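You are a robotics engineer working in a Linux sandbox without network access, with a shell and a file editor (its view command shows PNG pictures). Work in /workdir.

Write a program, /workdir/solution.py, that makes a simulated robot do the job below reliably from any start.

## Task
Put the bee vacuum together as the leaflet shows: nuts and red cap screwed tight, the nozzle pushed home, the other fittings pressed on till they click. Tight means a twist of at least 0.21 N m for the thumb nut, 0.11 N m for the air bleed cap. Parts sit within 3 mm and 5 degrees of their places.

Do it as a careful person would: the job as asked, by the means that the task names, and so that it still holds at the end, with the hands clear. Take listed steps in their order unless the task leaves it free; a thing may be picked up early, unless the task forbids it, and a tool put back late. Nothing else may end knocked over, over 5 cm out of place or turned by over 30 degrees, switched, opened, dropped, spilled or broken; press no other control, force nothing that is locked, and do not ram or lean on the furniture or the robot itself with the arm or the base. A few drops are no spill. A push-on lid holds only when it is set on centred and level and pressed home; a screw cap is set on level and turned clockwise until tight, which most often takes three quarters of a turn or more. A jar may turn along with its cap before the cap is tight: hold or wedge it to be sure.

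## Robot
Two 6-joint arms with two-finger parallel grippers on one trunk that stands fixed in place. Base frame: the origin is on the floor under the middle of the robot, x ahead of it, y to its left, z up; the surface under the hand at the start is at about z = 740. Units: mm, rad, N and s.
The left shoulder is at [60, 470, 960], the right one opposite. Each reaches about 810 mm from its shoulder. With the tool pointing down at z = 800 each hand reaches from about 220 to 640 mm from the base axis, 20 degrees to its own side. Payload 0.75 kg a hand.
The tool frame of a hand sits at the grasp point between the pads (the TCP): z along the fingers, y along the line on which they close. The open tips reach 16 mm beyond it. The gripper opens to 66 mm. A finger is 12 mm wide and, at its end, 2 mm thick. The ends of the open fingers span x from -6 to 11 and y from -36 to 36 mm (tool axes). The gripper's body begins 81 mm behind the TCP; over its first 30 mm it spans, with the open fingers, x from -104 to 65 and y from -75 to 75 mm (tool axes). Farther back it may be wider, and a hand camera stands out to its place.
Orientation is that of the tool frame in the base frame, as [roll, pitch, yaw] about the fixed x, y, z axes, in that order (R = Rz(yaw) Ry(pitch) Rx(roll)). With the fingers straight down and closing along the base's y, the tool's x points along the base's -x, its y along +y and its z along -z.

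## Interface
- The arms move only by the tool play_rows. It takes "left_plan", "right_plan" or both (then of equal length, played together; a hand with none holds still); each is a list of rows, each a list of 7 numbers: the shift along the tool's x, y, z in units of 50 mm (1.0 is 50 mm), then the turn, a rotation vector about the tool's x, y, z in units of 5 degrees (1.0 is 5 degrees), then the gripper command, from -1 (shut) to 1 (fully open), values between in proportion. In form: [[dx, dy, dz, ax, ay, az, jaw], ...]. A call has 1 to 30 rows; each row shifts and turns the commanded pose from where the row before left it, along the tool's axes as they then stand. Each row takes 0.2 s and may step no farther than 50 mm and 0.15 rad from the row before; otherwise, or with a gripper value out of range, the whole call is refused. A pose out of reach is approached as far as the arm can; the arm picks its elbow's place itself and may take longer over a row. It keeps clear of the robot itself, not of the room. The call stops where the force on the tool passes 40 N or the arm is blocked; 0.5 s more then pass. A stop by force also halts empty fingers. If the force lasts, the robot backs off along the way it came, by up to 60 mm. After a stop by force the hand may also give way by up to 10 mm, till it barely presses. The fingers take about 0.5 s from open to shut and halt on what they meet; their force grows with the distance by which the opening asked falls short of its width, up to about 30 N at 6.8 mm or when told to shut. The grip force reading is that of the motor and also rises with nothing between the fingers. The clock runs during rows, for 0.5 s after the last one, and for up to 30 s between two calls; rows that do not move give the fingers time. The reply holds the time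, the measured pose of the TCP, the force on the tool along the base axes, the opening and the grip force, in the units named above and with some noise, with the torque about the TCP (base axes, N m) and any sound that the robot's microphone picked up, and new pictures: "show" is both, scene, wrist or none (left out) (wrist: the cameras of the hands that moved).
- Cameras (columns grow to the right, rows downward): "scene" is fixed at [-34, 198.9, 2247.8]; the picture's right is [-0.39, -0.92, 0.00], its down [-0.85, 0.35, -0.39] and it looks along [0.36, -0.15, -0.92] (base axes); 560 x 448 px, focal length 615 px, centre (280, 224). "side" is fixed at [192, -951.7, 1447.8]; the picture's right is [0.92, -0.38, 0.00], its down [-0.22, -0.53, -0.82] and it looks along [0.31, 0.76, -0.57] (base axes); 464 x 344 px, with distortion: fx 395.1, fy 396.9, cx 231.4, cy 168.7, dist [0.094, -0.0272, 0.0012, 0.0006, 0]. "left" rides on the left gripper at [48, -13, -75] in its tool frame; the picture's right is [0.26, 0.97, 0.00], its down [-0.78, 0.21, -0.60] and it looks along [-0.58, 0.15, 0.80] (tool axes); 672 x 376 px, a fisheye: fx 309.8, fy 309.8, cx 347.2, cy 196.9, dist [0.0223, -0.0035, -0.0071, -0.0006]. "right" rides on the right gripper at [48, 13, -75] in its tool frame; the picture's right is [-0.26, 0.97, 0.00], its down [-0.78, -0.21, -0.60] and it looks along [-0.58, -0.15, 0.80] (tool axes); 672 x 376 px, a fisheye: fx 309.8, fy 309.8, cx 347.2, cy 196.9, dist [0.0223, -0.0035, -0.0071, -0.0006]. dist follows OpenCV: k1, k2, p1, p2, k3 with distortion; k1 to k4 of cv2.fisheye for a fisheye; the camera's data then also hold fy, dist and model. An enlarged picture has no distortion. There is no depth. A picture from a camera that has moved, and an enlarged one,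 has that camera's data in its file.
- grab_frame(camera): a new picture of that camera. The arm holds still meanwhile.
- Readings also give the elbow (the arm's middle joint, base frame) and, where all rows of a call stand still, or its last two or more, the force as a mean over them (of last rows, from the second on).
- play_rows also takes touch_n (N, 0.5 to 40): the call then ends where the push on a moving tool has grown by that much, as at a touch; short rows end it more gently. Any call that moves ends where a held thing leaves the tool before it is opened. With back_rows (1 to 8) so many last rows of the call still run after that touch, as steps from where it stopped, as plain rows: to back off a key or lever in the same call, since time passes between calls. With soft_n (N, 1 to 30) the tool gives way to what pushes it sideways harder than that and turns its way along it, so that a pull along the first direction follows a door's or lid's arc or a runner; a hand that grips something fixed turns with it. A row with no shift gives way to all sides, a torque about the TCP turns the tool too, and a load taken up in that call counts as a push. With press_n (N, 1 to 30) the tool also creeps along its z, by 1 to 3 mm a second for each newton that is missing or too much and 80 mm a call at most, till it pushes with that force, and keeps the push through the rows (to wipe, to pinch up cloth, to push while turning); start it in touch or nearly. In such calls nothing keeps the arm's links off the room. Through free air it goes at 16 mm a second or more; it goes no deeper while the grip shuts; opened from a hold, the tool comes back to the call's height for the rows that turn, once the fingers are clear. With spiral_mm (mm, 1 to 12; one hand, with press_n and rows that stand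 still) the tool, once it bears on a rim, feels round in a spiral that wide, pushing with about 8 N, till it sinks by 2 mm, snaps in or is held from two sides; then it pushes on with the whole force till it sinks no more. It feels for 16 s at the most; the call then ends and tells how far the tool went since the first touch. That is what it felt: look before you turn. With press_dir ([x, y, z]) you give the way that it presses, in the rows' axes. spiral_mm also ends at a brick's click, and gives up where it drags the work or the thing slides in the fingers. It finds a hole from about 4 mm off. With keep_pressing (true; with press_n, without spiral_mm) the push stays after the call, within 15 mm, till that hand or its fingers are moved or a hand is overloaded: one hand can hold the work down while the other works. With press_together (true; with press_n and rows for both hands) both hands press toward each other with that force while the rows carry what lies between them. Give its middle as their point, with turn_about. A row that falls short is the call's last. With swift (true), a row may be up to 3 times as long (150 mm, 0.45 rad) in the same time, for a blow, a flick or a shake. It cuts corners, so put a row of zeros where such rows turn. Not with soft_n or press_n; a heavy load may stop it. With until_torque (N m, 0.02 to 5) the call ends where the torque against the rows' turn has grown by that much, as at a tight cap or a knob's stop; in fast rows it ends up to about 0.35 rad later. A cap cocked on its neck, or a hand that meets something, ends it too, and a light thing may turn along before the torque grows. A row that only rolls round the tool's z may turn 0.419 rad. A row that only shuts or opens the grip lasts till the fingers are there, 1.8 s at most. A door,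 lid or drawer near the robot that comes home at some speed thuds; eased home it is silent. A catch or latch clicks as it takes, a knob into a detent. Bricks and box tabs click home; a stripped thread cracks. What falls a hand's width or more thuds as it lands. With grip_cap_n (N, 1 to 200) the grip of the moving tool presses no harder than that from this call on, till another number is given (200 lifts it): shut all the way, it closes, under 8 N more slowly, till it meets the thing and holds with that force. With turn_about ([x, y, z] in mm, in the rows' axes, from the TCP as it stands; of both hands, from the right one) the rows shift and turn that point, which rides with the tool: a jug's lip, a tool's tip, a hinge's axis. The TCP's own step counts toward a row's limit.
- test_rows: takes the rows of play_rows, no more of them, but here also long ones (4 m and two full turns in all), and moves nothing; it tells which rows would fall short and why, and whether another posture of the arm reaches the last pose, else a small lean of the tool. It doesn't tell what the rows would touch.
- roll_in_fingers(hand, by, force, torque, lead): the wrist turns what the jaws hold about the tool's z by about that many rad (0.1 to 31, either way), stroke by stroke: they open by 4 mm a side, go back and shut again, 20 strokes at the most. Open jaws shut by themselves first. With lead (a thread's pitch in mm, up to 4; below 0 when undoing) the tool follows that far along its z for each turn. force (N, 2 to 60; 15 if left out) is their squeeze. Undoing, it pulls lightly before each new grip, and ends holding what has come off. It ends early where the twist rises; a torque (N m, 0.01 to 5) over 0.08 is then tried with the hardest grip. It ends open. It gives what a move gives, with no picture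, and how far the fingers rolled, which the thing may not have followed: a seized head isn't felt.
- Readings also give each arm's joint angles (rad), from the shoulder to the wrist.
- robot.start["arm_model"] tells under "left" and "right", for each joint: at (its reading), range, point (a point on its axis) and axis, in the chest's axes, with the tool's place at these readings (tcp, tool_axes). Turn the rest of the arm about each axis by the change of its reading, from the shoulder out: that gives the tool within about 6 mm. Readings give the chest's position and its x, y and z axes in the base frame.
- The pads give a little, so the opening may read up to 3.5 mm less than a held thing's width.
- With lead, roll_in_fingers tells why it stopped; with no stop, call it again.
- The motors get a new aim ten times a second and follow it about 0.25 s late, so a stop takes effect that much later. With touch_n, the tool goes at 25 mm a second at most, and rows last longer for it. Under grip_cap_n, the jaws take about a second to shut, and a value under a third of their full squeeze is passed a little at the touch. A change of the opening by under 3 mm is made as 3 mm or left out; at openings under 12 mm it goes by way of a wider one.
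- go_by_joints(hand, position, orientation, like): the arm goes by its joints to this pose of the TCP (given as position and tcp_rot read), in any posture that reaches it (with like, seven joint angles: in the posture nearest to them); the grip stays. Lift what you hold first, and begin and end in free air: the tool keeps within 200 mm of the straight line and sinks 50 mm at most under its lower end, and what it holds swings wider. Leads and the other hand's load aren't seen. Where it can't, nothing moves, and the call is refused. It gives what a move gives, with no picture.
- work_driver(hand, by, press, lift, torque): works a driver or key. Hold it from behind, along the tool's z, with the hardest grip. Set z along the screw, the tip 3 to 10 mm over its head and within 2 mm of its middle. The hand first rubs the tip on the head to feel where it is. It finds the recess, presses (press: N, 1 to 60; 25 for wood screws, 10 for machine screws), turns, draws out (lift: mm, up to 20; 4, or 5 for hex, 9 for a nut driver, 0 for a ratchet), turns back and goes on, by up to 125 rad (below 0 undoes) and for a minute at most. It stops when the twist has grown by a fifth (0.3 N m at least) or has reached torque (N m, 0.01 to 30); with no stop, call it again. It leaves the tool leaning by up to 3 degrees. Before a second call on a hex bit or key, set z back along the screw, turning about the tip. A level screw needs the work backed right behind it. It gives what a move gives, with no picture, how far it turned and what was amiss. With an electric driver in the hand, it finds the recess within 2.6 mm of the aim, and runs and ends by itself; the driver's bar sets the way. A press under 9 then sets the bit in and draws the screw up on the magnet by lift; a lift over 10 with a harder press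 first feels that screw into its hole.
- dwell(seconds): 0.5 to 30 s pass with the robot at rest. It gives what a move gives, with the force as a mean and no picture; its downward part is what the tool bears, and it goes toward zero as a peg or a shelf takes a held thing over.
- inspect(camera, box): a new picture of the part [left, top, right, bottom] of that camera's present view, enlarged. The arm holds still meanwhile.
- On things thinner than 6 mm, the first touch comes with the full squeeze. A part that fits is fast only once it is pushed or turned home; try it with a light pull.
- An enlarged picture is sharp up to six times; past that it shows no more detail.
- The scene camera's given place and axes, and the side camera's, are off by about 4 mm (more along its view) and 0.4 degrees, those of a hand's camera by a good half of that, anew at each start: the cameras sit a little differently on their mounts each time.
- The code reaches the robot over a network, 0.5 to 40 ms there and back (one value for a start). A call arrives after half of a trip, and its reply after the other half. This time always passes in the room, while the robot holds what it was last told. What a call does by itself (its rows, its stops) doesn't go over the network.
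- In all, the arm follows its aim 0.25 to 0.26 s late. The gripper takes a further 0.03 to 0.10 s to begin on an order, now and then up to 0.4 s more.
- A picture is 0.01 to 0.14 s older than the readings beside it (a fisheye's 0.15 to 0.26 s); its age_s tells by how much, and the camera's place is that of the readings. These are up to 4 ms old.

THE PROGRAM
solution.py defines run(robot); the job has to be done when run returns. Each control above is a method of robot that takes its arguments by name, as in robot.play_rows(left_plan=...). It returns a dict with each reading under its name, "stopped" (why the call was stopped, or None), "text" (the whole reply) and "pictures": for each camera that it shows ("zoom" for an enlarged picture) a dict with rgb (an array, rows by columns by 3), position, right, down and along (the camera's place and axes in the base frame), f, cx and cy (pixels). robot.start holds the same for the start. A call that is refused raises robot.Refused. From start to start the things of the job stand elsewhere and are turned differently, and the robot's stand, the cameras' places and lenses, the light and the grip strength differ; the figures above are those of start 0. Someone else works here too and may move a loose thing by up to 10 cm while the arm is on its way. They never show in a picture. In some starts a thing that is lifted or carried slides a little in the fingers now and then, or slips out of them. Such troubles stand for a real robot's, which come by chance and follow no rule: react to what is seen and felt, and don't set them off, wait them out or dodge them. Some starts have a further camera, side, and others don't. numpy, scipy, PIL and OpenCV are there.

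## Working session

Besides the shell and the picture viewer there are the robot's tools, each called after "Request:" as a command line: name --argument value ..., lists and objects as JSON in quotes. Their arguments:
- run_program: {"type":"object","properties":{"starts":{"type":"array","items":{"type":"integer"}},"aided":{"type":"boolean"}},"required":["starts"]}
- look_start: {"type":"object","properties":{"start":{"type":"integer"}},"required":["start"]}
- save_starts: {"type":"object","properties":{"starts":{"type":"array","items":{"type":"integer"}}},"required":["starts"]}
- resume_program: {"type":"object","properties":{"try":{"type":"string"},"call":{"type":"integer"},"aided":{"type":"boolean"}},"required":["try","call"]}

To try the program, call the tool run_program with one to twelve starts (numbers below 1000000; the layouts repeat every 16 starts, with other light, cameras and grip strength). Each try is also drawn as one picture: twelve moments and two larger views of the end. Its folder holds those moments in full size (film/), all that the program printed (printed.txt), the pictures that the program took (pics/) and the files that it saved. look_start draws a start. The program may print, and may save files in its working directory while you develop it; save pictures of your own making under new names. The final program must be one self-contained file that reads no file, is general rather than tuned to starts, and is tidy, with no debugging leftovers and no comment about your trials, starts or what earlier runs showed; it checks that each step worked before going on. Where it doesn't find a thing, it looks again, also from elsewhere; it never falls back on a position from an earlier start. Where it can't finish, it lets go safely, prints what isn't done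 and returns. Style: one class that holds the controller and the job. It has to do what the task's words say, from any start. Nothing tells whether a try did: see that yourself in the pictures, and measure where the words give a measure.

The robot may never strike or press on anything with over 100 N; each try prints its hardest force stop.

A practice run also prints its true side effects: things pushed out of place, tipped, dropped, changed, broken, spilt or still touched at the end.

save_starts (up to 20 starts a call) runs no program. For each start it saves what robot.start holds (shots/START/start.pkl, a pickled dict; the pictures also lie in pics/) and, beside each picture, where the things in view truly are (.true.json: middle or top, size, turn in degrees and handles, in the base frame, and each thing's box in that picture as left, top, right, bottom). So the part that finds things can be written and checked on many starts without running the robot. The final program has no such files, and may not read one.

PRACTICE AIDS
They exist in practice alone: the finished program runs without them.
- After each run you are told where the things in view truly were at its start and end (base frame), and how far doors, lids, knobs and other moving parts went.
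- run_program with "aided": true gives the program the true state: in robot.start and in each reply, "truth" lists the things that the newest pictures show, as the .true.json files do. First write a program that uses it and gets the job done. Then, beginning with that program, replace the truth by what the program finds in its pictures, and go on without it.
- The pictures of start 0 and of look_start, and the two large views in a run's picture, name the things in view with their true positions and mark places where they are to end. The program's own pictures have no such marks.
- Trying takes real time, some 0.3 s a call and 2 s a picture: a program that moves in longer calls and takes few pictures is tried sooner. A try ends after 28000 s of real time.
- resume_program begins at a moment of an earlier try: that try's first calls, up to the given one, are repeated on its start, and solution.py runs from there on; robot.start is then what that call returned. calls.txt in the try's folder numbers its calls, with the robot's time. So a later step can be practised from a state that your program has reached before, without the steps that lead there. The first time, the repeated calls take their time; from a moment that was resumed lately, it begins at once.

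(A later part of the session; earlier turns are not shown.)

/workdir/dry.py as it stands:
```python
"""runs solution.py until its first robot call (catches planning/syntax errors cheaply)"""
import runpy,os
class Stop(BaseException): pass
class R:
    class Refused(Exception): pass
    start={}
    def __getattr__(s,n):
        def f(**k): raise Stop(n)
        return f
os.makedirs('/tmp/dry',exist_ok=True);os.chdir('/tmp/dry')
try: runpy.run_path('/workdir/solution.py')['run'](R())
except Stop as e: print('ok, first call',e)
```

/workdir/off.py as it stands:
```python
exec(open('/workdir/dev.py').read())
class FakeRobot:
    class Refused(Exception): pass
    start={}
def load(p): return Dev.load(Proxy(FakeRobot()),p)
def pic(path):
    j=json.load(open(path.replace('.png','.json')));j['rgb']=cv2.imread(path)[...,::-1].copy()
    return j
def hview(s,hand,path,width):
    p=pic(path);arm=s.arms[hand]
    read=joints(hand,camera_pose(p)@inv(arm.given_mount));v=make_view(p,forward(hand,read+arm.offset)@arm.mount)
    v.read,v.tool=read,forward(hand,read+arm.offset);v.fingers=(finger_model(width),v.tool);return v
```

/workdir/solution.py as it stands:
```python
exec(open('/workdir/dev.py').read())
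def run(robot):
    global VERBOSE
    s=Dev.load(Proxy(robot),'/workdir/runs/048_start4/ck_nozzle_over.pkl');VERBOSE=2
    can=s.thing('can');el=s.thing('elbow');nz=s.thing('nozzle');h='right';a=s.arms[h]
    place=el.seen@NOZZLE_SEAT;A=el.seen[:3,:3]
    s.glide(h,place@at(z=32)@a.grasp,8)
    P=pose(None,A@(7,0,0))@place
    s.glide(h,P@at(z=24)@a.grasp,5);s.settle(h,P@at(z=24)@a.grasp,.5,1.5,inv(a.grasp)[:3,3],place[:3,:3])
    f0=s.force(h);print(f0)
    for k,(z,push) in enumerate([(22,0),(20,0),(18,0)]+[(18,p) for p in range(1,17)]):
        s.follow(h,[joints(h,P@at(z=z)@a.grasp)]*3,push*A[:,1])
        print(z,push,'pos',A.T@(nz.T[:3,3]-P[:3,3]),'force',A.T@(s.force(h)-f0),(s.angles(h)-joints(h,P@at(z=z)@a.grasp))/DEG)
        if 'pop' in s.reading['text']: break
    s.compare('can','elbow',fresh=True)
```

```bash
cd /workdir; wc -l src/*.py dev.py off.py dry.py; cat src/a_geometry.py src/b_models.py
```

```text
  148 src/a_geometry.py
  167 src/b_models.py
  175 src/c_vision.py
   98 src/d_space.py
   76 src/e_parts.py
  379 src/f_control.py
  274 src/g_handling.py
   66 src/h_screwing.py
  128 dev.py
   12 off.py
   12 dry.py
 1535 total
"""Assembles the bee vacuum with two arms. Lengths are in mm, angles in rad, poses are 4 x 4 matrices."""
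import re
from types import SimpleNamespace as Record

import cv2
import numpy as np
from scipy.optimize import least_squares
from scipy.spatial.transform import Rotation

DEG = np.pi / 180
TABLE = 740.0
HANDS = ('left', 'right')
SIDE = {'left': 1, 'right': -1}
OTHER = {'left': 'right', 'right': 'left'}


# ---------------------------------------------------------------- geometry

def pose(rotation=None, position=(0, 0, 0)):
    result = np.eye(4)
    if rotation is not None:
        result[:3, :3] = rotation
    result[:3, 3] = position
    return result


def inv(T):
    return pose(T[:3, :3].T, -T[:3, :3].T @ T[:3, 3])


def rot(x=0.0, y=0.0, z=0.0):
    return cv2.Rodrigues(np.array([x, y, z], float))[0]


def rotvec(rotation):
    return Rotation.from_matrix(rotation).as_rotvec()


def at(x=0.0, y=0.0, z=0.0, yaw=0.0):
    return pose(rot(z=yaw), (x, y, z))


def step(vector):
    """The pose given by a shift and a rotation vector."""
    return pose(rot(*vector[3:]), vector[:3])


def gap(A, B):
    """Shift and rotation vector that lead from pose A to pose B, in A's axes."""
    return np.r_[A[:3, :3].T @ (B[:3, 3] - A[:3, 3]), rotvec(A[:3, :3].T @ B[:3, :3])]


def apply(T, points):
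    return np.asarray(points, float) @ T[:3, :3].T + T[:3, 3]


def norm(vector):
    return float(np.linalg.norm(vector))


def wrap(angle):
    return (angle + np.pi) % (2 * np.pi) - np.pi


def yaw_of(T):
    return np.arctan2(T[1, 0] - T[0, 1], T[0, 0] + T[1, 1])


def lean_of(T):
    return np.arccos(np.clip(T[2, 2], -1, 1))


def raised(T, height):
    return at(z=height) @ T


def upright(T, z=None):
    return at(T[0, 3], T[1, 3], T[2, 3] if z is None else z, yaw_of(T))


def down(heading=0.0, tilt=0.0):
    """Tool axes with the fingers down, the camera looking along heading, the tips leaning that way by tilt."""
    return rot(z=heading) @ rot(y=np.pi - tilt)


# ---------------------------------------------------------------- the arms

UPPER_ARM = np.array([59.5, 0, 300.0])
FOREARM = 300.0
WRIST_TO_TCP = 199.8
EASY_REACH = 590.0  # from the shoulder to the wrist
JOINT_LOW = np.array([-3.05, -1.81, 0.33, -1.9, 0.2, -3.05])
JOINT_HIGH = np.array([3.05, 1.22, 3.1, 1.9, 2.19, 3.05])


def shoulder(hand):
    return np.array([60.0, 470.0 * SIDE[hand], 960.0])


def chain(hand, q):
    """Tool pose at the joint angles q, with each joint's axis and a point on it."""
    waist = rot(z=q[0])
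    elbow = shoulder(hand) + waist @ rot(y=q[1]) @ UPPER_ARM
    forearm = waist @ rot(y=q[1] + q[2])
    wrist = elbow + FOREARM * forearm[:, 2]
    rolled = forearm @ rot(z=q[3])
    tool = rolled @ rot(y=q[4]) @ rot(z=q[5])
    axes = np.array([waist[:, 2], waist[:, 1], waist[:, 1], forearm[:, 2], rolled[:, 1], tool[:, 2]])
    points = np.array([shoulder(hand), shoulder(hand), elbow, wrist, wrist, wrist])
    return pose(tool, wrist + WRIST_TO_TCP * tool[:, 2]), axes, points


def forward(hand, q):
    return chain(hand, q)[0]


def levers(hand, q, behind=0.0):
    """Shift of a point of the tool's axis per rad of each joint."""
    T, axes, points = chain(hand, q)
    return np.cross(axes, T[:3, 3] - behind * T[:3, 2] - points)


def joints(hand, T):
    """Joint angles for a tool pose, elbow up; a pose out of reach gives a straight arm."""
    wrist = T[:3, 3] - WRIST_TO_TCP * T[:3, 2] - shoulder(hand)
    upper, offset = norm(UPPER_ARM), np.arctan2(UPPER_ARM[0], UPPER_ARM[2])
    bend = np.arccos(np.clip((wrist @ wrist - upper ** 2 - FOREARM ** 2) / (2 * upper * FOREARM), -1, 1))
    waist = np.arctan2(wrist[1], wrist[0])
    lift = (np.arctan2(np.hypot(*wrist[:2]), wrist[2]) - offset
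            - np.arctan2(FOREARM * np.sin(bend), upper + FOREARM * np.cos(bend)))
    R = (rot(z=waist) @ rot(y=lift + bend + offset)).T @ T[:3, :3]
    return np.array([waist, lift, bend + offset, np.arctan2(R[1, 2], R[0, 2]), np.arccos(np.clip(R[2, 2], -1, 1)),
                     np.arctan2(R[2, 1], -R[2, 0])])


def room_in_joints(q):
    return float(np.min(np.minimum(q - JOINT_LOW, JOINT_HIGH - q)))


def play(hand, q):
    """Middle and half width of the band by which each joint stays behind its aim."""
    load = levers(hand, q, 110)[1, 2] / 400
    middle = np.array([0, 0.93 * load, -0.42, 0, 0, 0])
    half = np.array([0.1, 0.65 * abs(load) + 0.01, 0.3, 0.1, 0.12, 0.18])
    return middle * DEG, half * DEG


GIVE = np.array([0.16, 0.16, 0.2, 0.4, 0.4, 0.8]) * DEG / 1000  # rad per N mm


# ---------------------------------------------------------------- edge models of the parts

ORIGIN = np.eye(4)


def circle(r, z, frame=ORIGIN, count=40, span=(0, 360)):
    a = (span[0] + (np.arange(count) + 0.5) / count * (span[1] - span[0])) * DEG
    points = np.c_[r * np.cos(a), r * np.sin(a), np.full(count, z)]
    return 'edges', (apply(frame, points), np.c_[-np.sin(a), np.cos(a), 0 * a] @ frame[:3, :3].T)


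def line(p, q, frame=ORIGIN, count=10):
    p, q = apply(frame, [p, q])
    share = (np.arange(count)[:, None] + 1) / (count + 1)
    return 'edges', (p + share * (q - p), np.tile((q - p) / norm(q - p), (count, 1)))


def flank(r0, z0, r1, z1, frame=ORIGIN, count=8):
    """The two outlines of a cone, which depend on the point of view."""
    return 'flanks', (r0, z0, r1, z1, frame, count)


def tube(outer, inner, z0, z1, frame=ORIGIN):
    return 'tubes', (outer, inner, z0, z1, inv(frame))


def solid(planes, frame=ORIGIN):
    """The convex body of all points p with plane[:3] . p < plane[3]."""
    planes = np.array(planes, float)
    normals = planes[:, :3] @ frame[:3, :3].T
    return 'solids', (normals, planes[:, 3] + normals @ frame[:3, 3])


def block(low, high, frame=ORIGIN):
    return solid(np.r_[np.c_[np.eye(3), high], -np.c_[np.eye(3), low]], frame)


def turned(*profile, bore=0.0):
    """Edges and body of a part of revolution, from (radius, height) pairs going up."""
    pieces = [circle(r, z, count=67) for r, z in profile]
    for (r0, z0), (r1, z1) in zip(profile, profile[1:]):
        if z1 > z0:
            pieces.append(tube(min(r0, r1), bore, z0, z1))
        if z1 > z0 + 3.5:
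            pieces.append(flank(r0, z0, r1, z1))
    return pieces


def model(pieces, rough=0.08):
    """rough: by how much facets or ribs depart from the edges."""
    shape = Record(rough=rough, **{kind: [data for name, data in pieces if name == kind]
                                   for kind in ('edges', 'flanks', 'tubes', 'solids')})
    shape.points = np.vstack([points for points, _ in shape.edges])
    shape.low, shape.high = shape.points.min(0), shape.points.max(0)
    return shape


LUGS = [at(yaw=angle * DEG) @ at(98) for angle in (90, 200, 340)]
BETWEEN_LUGS = ((100, 190), (210, 330), (350, 440))
MOTOR_SEAT = at(-44, 24)
BLEED_NECK = at(0, -57)
BATTERY_BAY = at(49, 20)
ELBOW_TUBE = pose(rot(x=np.pi / 2), (0, 0, 55))
PEG = at(65, 0, 8)
LEAN_ON_PEG = pose(rot(x=7 * DEG))
CRADLE = pose(rot(y=-np.pi / 2), (0, 1, 25))


def can_model():
    pieces = [tube(75, 72, 0, 120), tube(83, 72, 108.5, 114), tube(75, 0, 0, 3), circle(75, 0), flank(75, 0, 75, 100),
              circle(75, 120), circle(72, 120, count=60), circle(60, 20)]
    pieces += [circle(83, z, count=20, span=span) for span in BETWEEN_LUGS for z in (108.5, 114)]
    for lug in LUGS:
        pieces += [block((-20, -11, 107), (11, 11, 112.5), lug), line((11, -11, 112.5), (11, 11, 112.5), lug, 6),
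                   tube(3, 0, 112.5, 134, lug), flank(3, 112.5, 3, 133, lug, 5), circle(2, 136, lug, 8)]
        pieces += [line((-15, y, 112.5), (11, y, 112.5), lug, 6) for y in (-11, 11)]
    return model(pieces)


def plate_model():
    seat, neck = MOTOR_SEAT, BLEED_NECK
    pieces = [tube(83, 0, 0, 5), tube(82, 0, 0, 6),
              tube(15, 12, 6, 25), circle(13.8, 26, count=24), circle(11.9, 26), circle(15, 6, count=24),
              tube(24, 20, 6, 12.8, seat), tube(22.8, 21.2, 6, 14, seat), circle(24, 6, seat), circle(20, 6, seat),
              circle(23.3, 13.5, seat, 24), circle(4, 6, seat, 8),
              tube(11, 7, 6, 15.5, neck), circle(9.5, 17, neck, 14), circle(6.9, 17, neck, 20)]
    pieces += [circle(4, 6, seat @ at(yaw=k * 60 * DEG) @ at(12), 8) for k in range(6)]
    pieces += [circle(r, z, count=20, span=span) for span in BETWEEN_LUGS for r, z in ((82, 6), (83, 5))]
    for lug in LUGS:
        pieces += [circle(12, 6, lug, 14, (-86, 86)), circle(12, 0, lug, 8, (-86, 86)), tube(12, 0, 0, 6, lug),
                   block((-18, -11, 0), (0, 11, 6), lug)]
        pieces += [line((-16, y, 6), (-4, y, 6), lug, 4) for y in (-11, 11)]
    for bay in (BATTERY_BAY, BATTERY_BAY @ at(yaw=np.pi)):
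        pieces += [block((15.5, -26.5, 6), (18.5, 26.5, 16), bay), block((-18.5, 23.5, 6), (18.5, 26.5, 16), bay)]
        for x, y, z in ((18.5, 26.5, 6), (18.5, 26.5, 18), (15.5, 23.5, 6)):
            pieces += [line((x, -y, z), (x, y, z), bay, 8), line((-x, y, z), (x, y, z), bay, 6)]
    return model(pieces)


def battery_model():
    pieces = [block((-15, -23, 0), (15, 23, 16.4)), block((-14.5, -22.5, 0), (14.5, 22.5, 49))]
    for frame in (ORIGIN, at(yaw=np.pi)):
        for x, y, z in ((15, 23, 0), (15, 23, 16.4), (14.5, 22.5, 49)):
            pieces += [line((x, -y, z), (x, y, z), frame, 14), line((-x, y, z), (x, y, z), frame)]
        for y in (-1, 1):
            pieces += [line((15, 23 * y, 0), (15, 23 * y, 16), frame, 4), line((14.4, 22.5 * y, 16), (14.4, 22.5 * y, 49), frame)]
    return model(pieces, 0.2)


def elbow_model():
    pieces = [circle(18.5, 0), circle(18.5, 23, count=24), circle(15.2, 0, count=20), flank(18.5, 0, 18.5, 23, count=10),
              tube(18.5, 15.2, 0, 23.5), tube(14, 0, 21, 40), flank(14, 27, 14, 40, count=4)]
    for k, angle in enumerate((np.arange(18) + 0.5) * 5 * DEG):
        frame = pose(rot(x=angle), (0, -15 * (1 - np.cos(angle)), 40 + 15 * np.sin(angle)))
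        pieces += [flank(14, -2, 14, 2, frame, 1)] + [tube(13.8, 0, -3, 3, frame)] * (k % 3 == 1)
    return model(pieces + [tube(14, 0, 15, 75, ELBOW_TUBE), flank(14, 15, 14, 75, ELBOW_TUBE, 24),
                           circle(14, 75, ELBOW_TUBE), circle(11.4, 75, ELBOW_TUBE, 24)])


def board_model():
    pieces = [block((-100, -27.7, 0), (93, 27.7, 8)), tube(14, 0, 0, 16, PEG), circle(14, 16, PEG), circle(14, 0, PEG, 20),
              flank(14, 0, 14, 16, PEG, 5), circle(2.9, 8, at(25), 8), circle(2.9, 8, at(-91), 8)]
    pieces += [line((-100, y, 8), (93, y, 8), count=24) for y in (-27.7, 27.7)]
    pieces += [line((x, -27.7, 8), (x, 27.7, 8)) for x in (-100, 93)]
    pieces += [block((x - 3, -22.5, 8), (x + 3, 22.5, 21)) for x in (-49, -5.5)]
    return model(pieces, 0.15)


def finger_corners(opening, back):
    """Corners of both fingers' cross-sections at a distance back from the tips."""
    return [(x, side * (opening / 2 + y), 16 - back) for side in (1, -1)
            for x in (-1.5 - 0.342 * back, 8.5 + 0.202 * back) for y in (0.091 * back, 1.67 + 0.429 * back)]


def finger_model(opening):
    tip, middle, far = (np.reshape(finger_corners(opening, back), (2, 4, 3)) for back in (0, 25, 30))
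    pieces = []
    for k, side in enumerate((1, -1)):
        pieces += [line(tip[k, 2], tip[k, 0], count=8), line(tip[k, 0], far[k, 0], count=20),
                   line(tip[k, 3], middle[k, 3], count=20), line(tip[k, 2], tip[k, 3], count=2),
                   solid([(0, 0, 1, 16), (0, 0, -1, 90), (1, 0, 0.202, 11.7), (-1, 0, 0.342, 7),
                          (0, -side, -0.06, -opening / 2 - 1.7), (0, side, 0.429, opening / 2 + 8.5)])]
    return model(pieces, 0.02)


SHAPES = {
    'can': can_model(),
    'cage': model([tube(50, 48, 86, 100), circle(50, 100, count=60), circle(48, 100, count=60), circle(49.5, 0),
                   circle(50, 86), flank(50, 5, 50, 100), tube(50, 48, 0, 86), tube(49, 0, 0, 3)]),
    'cage top': model(turned((50, 6), (50, 9), bore=11.85) + turned((15, 9), (15, 22), bore=11.85) + [circle(11.85, 22)]),
    'ring': model([tube(83.5, 75.5, 0, 8)] + [circle(r, z, count=120) for r in (83.5, 75.5) for z in (0, 8)]),
    'plate': plate_model(),
    'nut': model(turned((13.72, 5), (13.72, 16), bore=3.26) + [circle(3.26, 16, count=16)], 0.3),
    'cap': model(turned((14.3, 0), (14.3, 15.1)), 0.25),
    'filter': model(turned((19.5, 1.5), (19.5, 16.5)) + [circle(18, 0), circle(18, 18), tube(18, 0, 0, 18)], 0.15),
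    'motor': model(turned((27, 0), (27, 33.3), (27, 45.7)) + [tube(27, 0, 45, 62), tube(25, 0, 62, 64.7), tube(17.5, 0, 64, 75)]
                   + [flank(27, 46, 27, 62), circle(26.2, 63.3, count=30), circle(17.2, 74.6, count=24)]
                   + [circle(r + d, 75.2, count=16) for r in (3.5, 7.5, 11.5) for d in (-0.7, 0.7)], 0.15),
    'battery': battery_model(),
    'muffler': model(turned((22.5, 0), (22.5, 22), (19, 26)), 0.15),
    'elbow': elbow_model(),
    'board': board_model(),
    'nozzle': model([circle(17, 0), flank(17, 0, 17, 60), flank(17, 60, 11, 90), circle(11, 90),
                     circle(8.7, 90, count=20), tube(17, 8.7, 0, 60), tube(11, 8.7, 60, 90)]),
}
```

```bash
cd /workdir; cat src/c_vision.py src/d_space.py src/e_parts.py
```

```text
# ---------------------------------------------------------------- fitting models to pictures

def camera_pose(picture):
    axes = np.c_[picture['right'], picture['down'], picture['along']]
    return pose(Rotation.from_matrix(axes).as_matrix(), picture['position'])


def make_view(picture, camera):
    """A picture without distortion, taken from the given camera pose."""
    rgb = np.asarray(picture['rgb'])
    return Record(rgb=rgb, image=np.log(cv2.GaussianBlur(rgb.astype(np.float32), (0, 0), 0.8) + 25), f=picture['f'],
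                  centre=np.array([picture['cx'], picture['cy']]) - 0.5, camera=camera, ridges=None)


def pixels(view, points):
    """Where points, given in the camera's axes, lie in the picture."""
    return view.centre + view.f * points[..., :2] / np.maximum(points[..., 2:], 1)


def in_picture(view, uv, margin=3):
    return np.all((uv > margin) & (uv < np.array(view.image.shape[1::-1]) - 1 - margin), axis=-1)


def outline(shape, eye):
    """Points and directions of a shape's edges as seen from eye, and which of them exist from there."""
    points, tangents = [p for p, _ in shape.edges], [t for _, t in shape.edges]
    exists = [np.ones(len(p), bool) for p in points]
    for r0, z0, r1, z1, frame, count in shape.flanks:
        x, y, z = apply(inv(frame), eye)
        cosine = (r0 + (r1 - r0) / (z1 - z0) * (z - z0)) / max(np.hypot(x, y), 1e-6)
        for side in (1, -1):
            a = np.arctan2(y, x) + side * np.arccos(np.clip(cosine, -1, 1))
            p, t = line((r0 * np.cos(a), r0 * np.sin(a), z0), (r1 * np.cos(a), r1 * np.sin(a), z1), frame, count)[1]
            points.append(p)
            tangents.append(t)
            exists.append(np.full(count, abs(cosine) < 0.95))
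    return np.vstack(points), np.vstack(tangents), np.concatenate(exists)


def hidden_by(shape, points, eye, margin=0.25):
    """Which of the points the shape's bodies hide from eye; all in the shape's axes."""
    hidden = np.zeros(len(points), bool)
    for outer, inner, z0, z1, frame in shape.tubes:
        p = apply(frame, points)
        ray = apply(frame, eye) - p
        rise = np.where(abs(ray[:, 2]) < 1e-6, 1e-6, ray[:, 2])
        a, b = (z0 + margin - p[:, 2]) / rise, (z1 - margin - p[:, 2]) / rise
        enter, leave = np.maximum(np.minimum(a, b), 0), np.minimum(np.maximum(a, b), 1)
        nearest = np.clip(-(p[:, :2] * ray[:, :2]).sum(1) / ((ray[:, :2] ** 2).sum(1) + 1e-9), enter, leave)
        r = [np.hypot(*(p[:, :2] + t[:, None] * ray[:, :2]).T) for t in (enter, leave, nearest)]
        hidden |= (leave > enter) & (r[2] < outer - margin) & (np.maximum(r[0], r[1]) > inner + margin)
    for normals, limits in shape.solids:
        slope = (eye - points) @ normals.T
        slope = np.where(abs(slope) < 1e-6, 1e-6, slope)
        t = (limits - margin - points @ normals.T) / slope
        hidden |= np.where(slope < 0, t, 0).max(1, initial=0) < np.where(slope > 0, t, 1).min(1, initial=1)
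    return hidden


def visible_edges(view, shape, T, blockers=()):
    """The edge points of a shape at pose T that the view shows, with their pixels and normals there."""
    seen = inv(view.camera) @ T
    eye = inv(seen)[:3, 3]
    points, tangents, shown = outline(shape, eye)
    local = apply(seen, points)
    uv = pixels(view, local)
    shown &= (local[:, 2] > 10) & in_picture(view, uv) & ~hidden_by(shape, points, eye)
    for other, place in blockers:
        shown &= ~hidden_by(other, apply(inv(place) @ T, points), apply(inv(place), view.camera[:3, 3]), -0.3)
    along = pixels(view, local + 0.1 * tangents @ seen[:3, :3].T) - uv
    along /= np.linalg.norm(along, axis=1)[:, None] + 1e-9
    return points[shown], uv[shown], np.c_[-along[:, 1], along[:, 0]][shown]


def nearest_edges(view, uv, normals, reach):
    """Signed distance from each pixel to the picture's edge along its normal, and that edge's weight."""
    steps = np.arange(-int(reach) - 3, int(reach) + 4)
    profile = 0
    for aside in (-2, 0, 2):
        spots = uv[:, None] + steps[:, None] * normals[:, None] + aside * normals[:, None, ::-1] * (1, -1)
        profile = profile + cv2.remap(view.image, spots.astype(np.float32), None, cv2.INTER_LINEAR,
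                                      borderMode=cv2.BORDER_REPLICATE) / 3
    slope = np.linalg.norm(profile[:, 2:] - profile[:, :-2], axis=2)
    middle = slope[:, 1:-1]
    peaks = (middle >= slope[:, :-2]) & (middle > slope[:, 2:]) & (middle > 0.045)
    score = peaks * np.sqrt(np.minimum(middle, 0.5)) * np.exp(-0.5 * (steps[2:-2] / (0.6 * reach)) ** 2)
    best, rows = score.argmax(1) + 1, np.arange(len(uv))
    before, top, after = slope[rows, best - 1], slope[rows, best], slope[rows, best + 1]
    shift = np.clip(0.5 * (before - after) / np.minimum(before - 2 * top + after, -1e-6), -0.5, 0.5)
    return steps[1:-1][best] + shift, np.where(score.max(1) > 0, np.minimum(top / 0.15, 1), 0)


def ridge_maps(view):
    """Edge strength of the half-size picture for eight directions."""
    if view.ridges is None:
        small = cv2.resize(view.image, None, fx=0.5, fy=0.5, interpolation=cv2.INTER_AREA)
        gx, gy = cv2.Sobel(small, -1, 1, 0) / 4, cv2.Sobel(small, -1, 0, 1) / 4
        xx, xy, yy = (gx * gx).sum(2), (gx * gy).sum(2), (gy * gy).sum(2)
        strength = np.sqrt(xx + yy) + 1e-6
        view.ridges = [(np.minimum(strength / 0.35, 1) * ((xx * c * c + 2 * xy * c * s + yy * s * s) / strength ** 2) ** 4)
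                       .astype(np.float32) for c, s in zip(np.cos(np.arange(8) * np.pi / 8), np.sin(np.arange(8) * np.pi / 8))]
    return view.ridges


def shifts(xs, ys, zs=(0,), yaws=(0,)):
    """All combinations of these shifts and turns about z, as poses."""
    x, y, z, yaw = np.array(np.meshgrid(xs, ys, zs, yaws), float).reshape(4, -1)
    result = np.tile(np.eye(4), (len(x), 1, 1))
    result[:, :3, 3] = np.c_[x, y, z]
    result[:, 0, 0] = result[:, 1, 1] = np.cos(yaw)
    result[:, 1, 0], result[:, 0, 1] = np.sin(yaw), -np.sin(yaw)
    return result


def span(half, pitch):
    count = int(np.ceil(half / pitch))
    return np.arange(-count, count + 1) * pitch


def search(view, shape, T, candidates, blockers=(), blur=3):
    """The one among candidate poses near T whose edges agree best with the picture, and its score."""
    points, _, normals = visible_edges(view, shape, T, blockers)
    if len(points) < 8:
        return T, 0.0
    every, blur = 1 + len(points) // 250, int(np.clip(blur / 1.5, 1, 9)) | 1
    points, normals = points[::every], normals[::every]
    maps = np.array([cv2.GaussianBlur(cv2.dilate(m, np.ones((blur, blur))), (0, 0), 0.5 + blur / 2) for m in ridge_maps(view)])
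    direction = np.round(np.arctan2(normals[:, 1], normals[:, 0]) / (np.pi / 8)).astype(int) % 8
    scores = []
    for first in range(0, len(candidates), 1000):
        seen = inv(view.camera) @ candidates[first:first + 1000]
        uv = pixels(view, points @ seen[:, :3, :3].transpose(0, 2, 1) + seen[:, None, :3, 3])
        inside = in_picture(view, uv)
        uv = np.where(inside[..., None], uv / 2, 0).astype(int)
        scores.append(np.where(inside, maps[direction, uv[..., 1], uv[..., 0]], 0.12).mean(1))
    scores = np.concatenate(scores)
    return candidates[scores.argmax()], float(scores.max())


def fit(view, shape, T, doubt, blockers=(), reaches=(12, 8, 5, 3, 2.5), prior=None):
    """Draws a shape's pose onto the picture's edges. doubt: how far, along the base's axes, it may be from the prior."""
    prior = T if prior is None else prior
    axes = np.kron(np.eye(2), prior[:3, :3]) / np.array(doubt, float)[:, None]
    firmness = axes.T @ axes
    for reach in reaches:
        points, uv, normals = visible_edges(view, shape, T, blockers)
        if len(points) < 8:
            return Record(T=T, share=0.0, count=0, information=np.zeros((6, 6)))
        rough = shape.rough * view.f / norm(apply(T, points.mean(0)) - view.camera[:3, 3])
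        distance, weight = nearest_edges(view, uv, normals, reach + 1.5 * rough)
        wanted = (uv * normals).sum(1) + distance
        for round_ in range(4):
            seen = inv(view.camera) @ T
            local = apply(seen, points)
            miss = wanted - (pixels(view, local) * normals).sum(1)
            pull = view.f / local[:, 2:] * np.c_[normals, -(normals * local[:, :2]).sum(1) / local[:, 2]] @ seen[:3, :3]
            jacobian = np.c_[pull, np.cross(points, pull)]
            trust = weight / (1 + (miss / max(0.6 + 2 * rough, 0.6 * reach / (1 + round_))) ** 2) / 4
            information = jacobian.T @ (jacobian * trust[:, None])
            T = T @ step(np.linalg.solve(information + firmness, jacobian.T @ (trust * miss) + firmness @ gap(T, prior)))
    agree = (abs(miss) < 1.3 + 1.3 * rough) & (weight > 0)
    return Record(T=T, share=float(agree.mean()), count=int(agree.sum()), information=information)


def best_fit(view, shape, T, doubt, blockers=()):
    """Fits from several distances, since edges that lie close together are easily mistaken for one another."""
    ray, best = apply(T, (shape.low + shape.high) / 2) - view.camera[:3, 3], None
    for nearer, reach in ((0, 6), (0, 14), (0.015, 10), (-0.015, 10), (0.035, 10), (-0.035, 10)):
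        found = fit(view, shape, pose(None, -nearer * ray) @ T, doubt, blockers, (reach, reach, 5, 3, 2.5), T)
        best = found if best is None or found.share > best.share + 0.02 else best
        if best.share > 0.88:
            break
    return best


# ---------------------------------------------------------------- room for the hand

HAND_BODY = np.array(
    [(x, y, z) for x in (-35, 0, 35) for y in (-75, -38, 0, 38, 75) for z in (-81, -111)]
    + [(x, y, z) for x, z in ((-60, -105), (-100, -100), (-110, -140)) for y in (-25, 25)]
    + [(x, y, z) for x in (42, 65) for y in (-24, 0, 24) for z in (-68, -90)]
    + [(40 * np.cos(a), 40 * np.sin(a), z) for a in np.arange(6) * 60 * DEG for z in (-160, -215)], float)


def distance_to(shape, points):
    """Distance of each point from the shape's bodies, negative inside."""
    result = np.full(len(points), 1e3)
    for outer, inner, z0, z1, frame in shape.tubes:
        x, y, z = apply(frame, points).T
        r = np.hypot(x, y)
        aside = np.maximum(r - outer, inner - r if inner else -1e3)
        along = np.maximum(z0 - z, z - z1)
        result = np.minimum(result, np.where((aside > 0) & (along > 0), np.hypot(aside, along), np.maximum(aside, along)))
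    for normals, limits in shape.solids:
        result = np.minimum(result, (points @ normals.T - limits).max(1))
    return result


def clearance(points, obstacles):
    """Distance of each point from the nearest of the obstacles, as far as it is under about 40 mm."""
    result = np.full(len(points), 40.0)
    for shape, T in obstacles:
        local = apply(inv(T), points)
        near = np.all((local > shape.low - 40) & (local < shape.high + 40), axis=1)
        if near.any():
            result[near] = np.minimum(result[near], distance_to(shape, local[near]))
    return result


def disc_of(shape, T):
    """Middle and radius of a disc on the table that covers the shape."""
    (x, y), radius = cv2.minEnclosingCircle(apply(T, shape.points)[:, :2].astype(np.float32))
    return x, y, radius


def hand_room(hand, T, opening, obstacles):
    """How much room the hand has at this pose, in mm; under 0 it touches something or is out of reach."""
    q = joints(hand, T)
    if room_in_joints(q) < 0.02:
        return -100.0
    fingers = apply(T, [p for back in (0, 8, 18, 30, 45, 65) for p in finger_corners(opening, back)])
    body = apply(T, HAND_BODY)
    room = clearance(np.r_[fingers, body], obstacles)
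    return min(3 * room[:len(fingers)].min(), room[len(fingers):].min(), body[:, 2].min() - TABLE,
               10 + 200 * room_in_joints(q))


def free_of(shape, grasp, opening):
    """How far the tool has to go back from a grasp until its tips are clear of the shape."""
    tips = [(x, y, 16) for x in (-2, 9) for y in np.linspace(-opening / 2, opening / 2, 15)]
    return 8 + max((back for back in range(0, 60, 2) if distance_to(shape, apply(grasp @ at(z=-back), tips)).min() < 2), default=10)


def strain(hand, T):
    """How far the wrist is twisted from its easy posture."""
    q = joints(hand, T)
    return abs(q[3]) + 0.5 * abs(q[5]) + 3 * max(0.0, 0.6 - q[4]) + 5 * max(0.0, 0.75 - q[2])


def between(A, B, share):
    return A @ step(share * gap(A, B))


def eased(length, pace):
    """Shares of a way of this length, row by row, with a gentle start and end."""
    count = max(1, int(np.ceil(1.4 * length / pace + min(2.0, length / 5))))
    t = np.arange(1, count + 1) / count
    return t - 0.4 * np.sin(2 * np.pi * t) / (2 * np.pi) if count > 2 else t


def in_rows(hand, q, aims):
    """These joint angles, with as many put between them as the limits of a row ask for."""
    result = []
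    for aim in aims:
        way = gap(forward(hand, q), forward(hand, aim))
        count = int(max(norm(way[:3]) / 45, norm(way[3:]) / 0.135, abs(aim - q).max() / 0.17)) + 1
        result += [q + (aim - q) * k / count for k in range(1, count + 1)]
        q = aim
    return result


def climb(hand, T, height):
    """Joint angles that lead from pose T up to a height, drawing the hand in where the arm would be stretched."""
    path, rise = [joints(hand, T)], height - T[2, 3]
    for share in eased(abs(rise), 35) if abs(rise) > 1 else []:
        P = raised(T, share * rise)
        wrist = P[:3, 3] - WRIST_TO_TCP * P[:3, 2] - shoulder(hand)
        reach = max(EASY_REACH, norm(T[:3, 3] - WRIST_TO_TCP * T[:3, 2] - shoulder(hand)) - 0.1 * abs(share * rise))
        excess = max(0.0, 1 - np.sqrt(max(reach ** 2 - wrist[2] ** 2, 1e4)) / norm(wrist[:2]))
        path.append(joints(hand, at(*(-excess * wrist[:2])) @ P))
    return [np.clip(q, JOINT_LOW, JOINT_HIGH) for q in path]


# ---------------------------------------------------------------- what is known of each part

STROKE = 5.5  # of the wrist when it turns a nut
WRIST_FRICTION = 0.07  # N m
GENTLE = 7.0  # N, the most that a part is pushed with before it has entered its seat
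LEAST_MERIT = 4.5
SURE_SHARE = 0.72
GOOD_SHARE = 0.5  # of a model's edges must be found in a picture
PINCH = at(3, 0, 10)  # the point between the pads at which things are taken
ANY_TILT = (0, 12, 24, 34, 44, 56, 68)
FEELING_ROUND = ((0, 0), (0, 0), (1.3, 0), (-1.3, 0), (0, 1.3), (0, -1.3), (2.6, 0), (-2.6, 0), (0, 2.6), (0, -2.6))


def part(pinch, width, seat, entry, force, tilts=(0, 12, 24), round=True, wall=0.0, wide=False, clicks=False, tight=0.0):
    """pinch: height at which it is taken; seat: its place on the can; entry: how far before that it first meets the rest;
    force: what presses it home; tilts: of the hand that fits it; wall: radius of the wall by which it is taken;
    wide: it hides the can from the hand that holds it; tight: the twist asked for, if it is screwed on."""
    return Record(pinch=pinch, width=width, seat=seat, entry=entry, force=force, tilts=tilts, round=round, wall=wall,
                  wide=wide, clicks=clicks, tight=tight)


PLATE_TOP = at(z=129)
NOZZLE_SEAT = ELBOW_TUBE @ at(z=55)
PARTS = {
    'can': part(108, 22, ORIGIN, 0, 0, round=False),
    'board': part(0, 0, ORIGIN, 0, 0, round=False),
    'cage': part(93, 2, at(z=6), 14, 4, wall=49, wide=True),
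    'cage top': part(17, 30, at(z=100), 6, 26, clicks=True),
    'ring': part(9, 8, at(z=115), 6, 3, wall=79.5, wide=True),
    'plate': part(16, 28, at(z=123), 14, 8, (0, 12, 24, 34), round=False, wide=True),
    'nut': part(11, 27.4, PLATE_TOP, 9, 3, (0,), tight=0.21),
    'cap': part(11, 28.6, PLATE_TOP @ BLEED_NECK, 12, 3, (0,), tight=0.11),
    'filter': part(16.5, 39, PLATE_TOP @ MOTOR_SEAT, 9, 12),
    'motor': part(50, 54, PLATE_TOP @ MOTOR_SEAT, 20, 30, (0, 12, 24, 34), clicks=True),
    'battery': part(38, 30, PLATE_TOP @ BATTERY_BAY, 13, 28, (0, 12, 24, 34), round=False, clicks=True),
    'muffler': part(14, 45, PLATE_TOP @ MOTOR_SEAT @ at(z=65), 12, 28, (0, 12, 24, 34), clicks=True),
    'elbow': part(33, 28, PLATE_TOP, 20, 28, (32, 40, 48), round=False, clicks=True),
    'nozzle': part(33, 34, PLATE_TOP @ NOZZLE_SEAT, 20, 28, (0, 10, 20, 30)),
}
LUG_GRASPS = [lug @ pose(down(heading * DEG, tilt * DEG), (3, 0, 110)) @ inv(PINCH)
              for lug in LUGS for heading, tilt in ((0, 0), (180, 0), (180, 25), (180, 50))]
TUBE_GRASPS = [pose(rot(y=roll * DEG) @ down(side * np.pi / 2, side * pitch * DEG), (0, -25, 55)) @ inv(PINCH)
               for roll in (0, -25, 25, -65, 65) for pitch in (15, 0, -15, -30, -45, -60) for side in (1, -1)]


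def grasps(hand, kind, tilts):
    """Tool poses, in a part's axes, that take it with the fingers leaning by one of the tilts, each with its tilt."""
    spec, result = PARTS[kind], []
    for tilt in tilts:
        lean = tilt * DEG
        if kind == 'elbow':  # by its upright leg, with the hand over the tube, it can be pressed on in one go
            poses = [pose(down(-np.pi / 2, -lean), (0, -1, spec.pinch))]
        elif kind == 'nozzle':
            poses = [pose(CRADLE[:3, :3].T @ down(0, lean), (0, 0, spec.pinch))]
        else:
            height = spec.pinch - 6 + 6 * np.cos(lean) + 5.5 * np.sin(lean)
            headings = [0] if spec.round else (0, 90) if kind == 'battery' else range(0, 360, 15)
            poses = [pose(down(heading * DEG, lean), (0, -SIDE[hand] * spec.wall, height)) for heading in headings]
        result += [(T @ inv(at(0.5, 0, 10) if spec.tight and not tilt else PINCH), tilt) for T in poses]
    return result


def alike(kind, T):
    """The poses in which a part looks and fits as at pose T."""
    turns = range(0, 360, 15) if PARTS[kind].round else (0, 180) if kind == 'battery' else (0,)
    return [T @ at(yaw=turn * DEG) for turn in turns]


def width_for(kind, grasp):
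    return 46 if kind == 'battery' and abs(grasp[1, 1]) > 0.7 else PARTS[kind].width


def opening_for(kind, grasp):
    return min(66, width_for(kind, grasp) + (12 if kind in ('elbow', 'nozzle') else 22))
```

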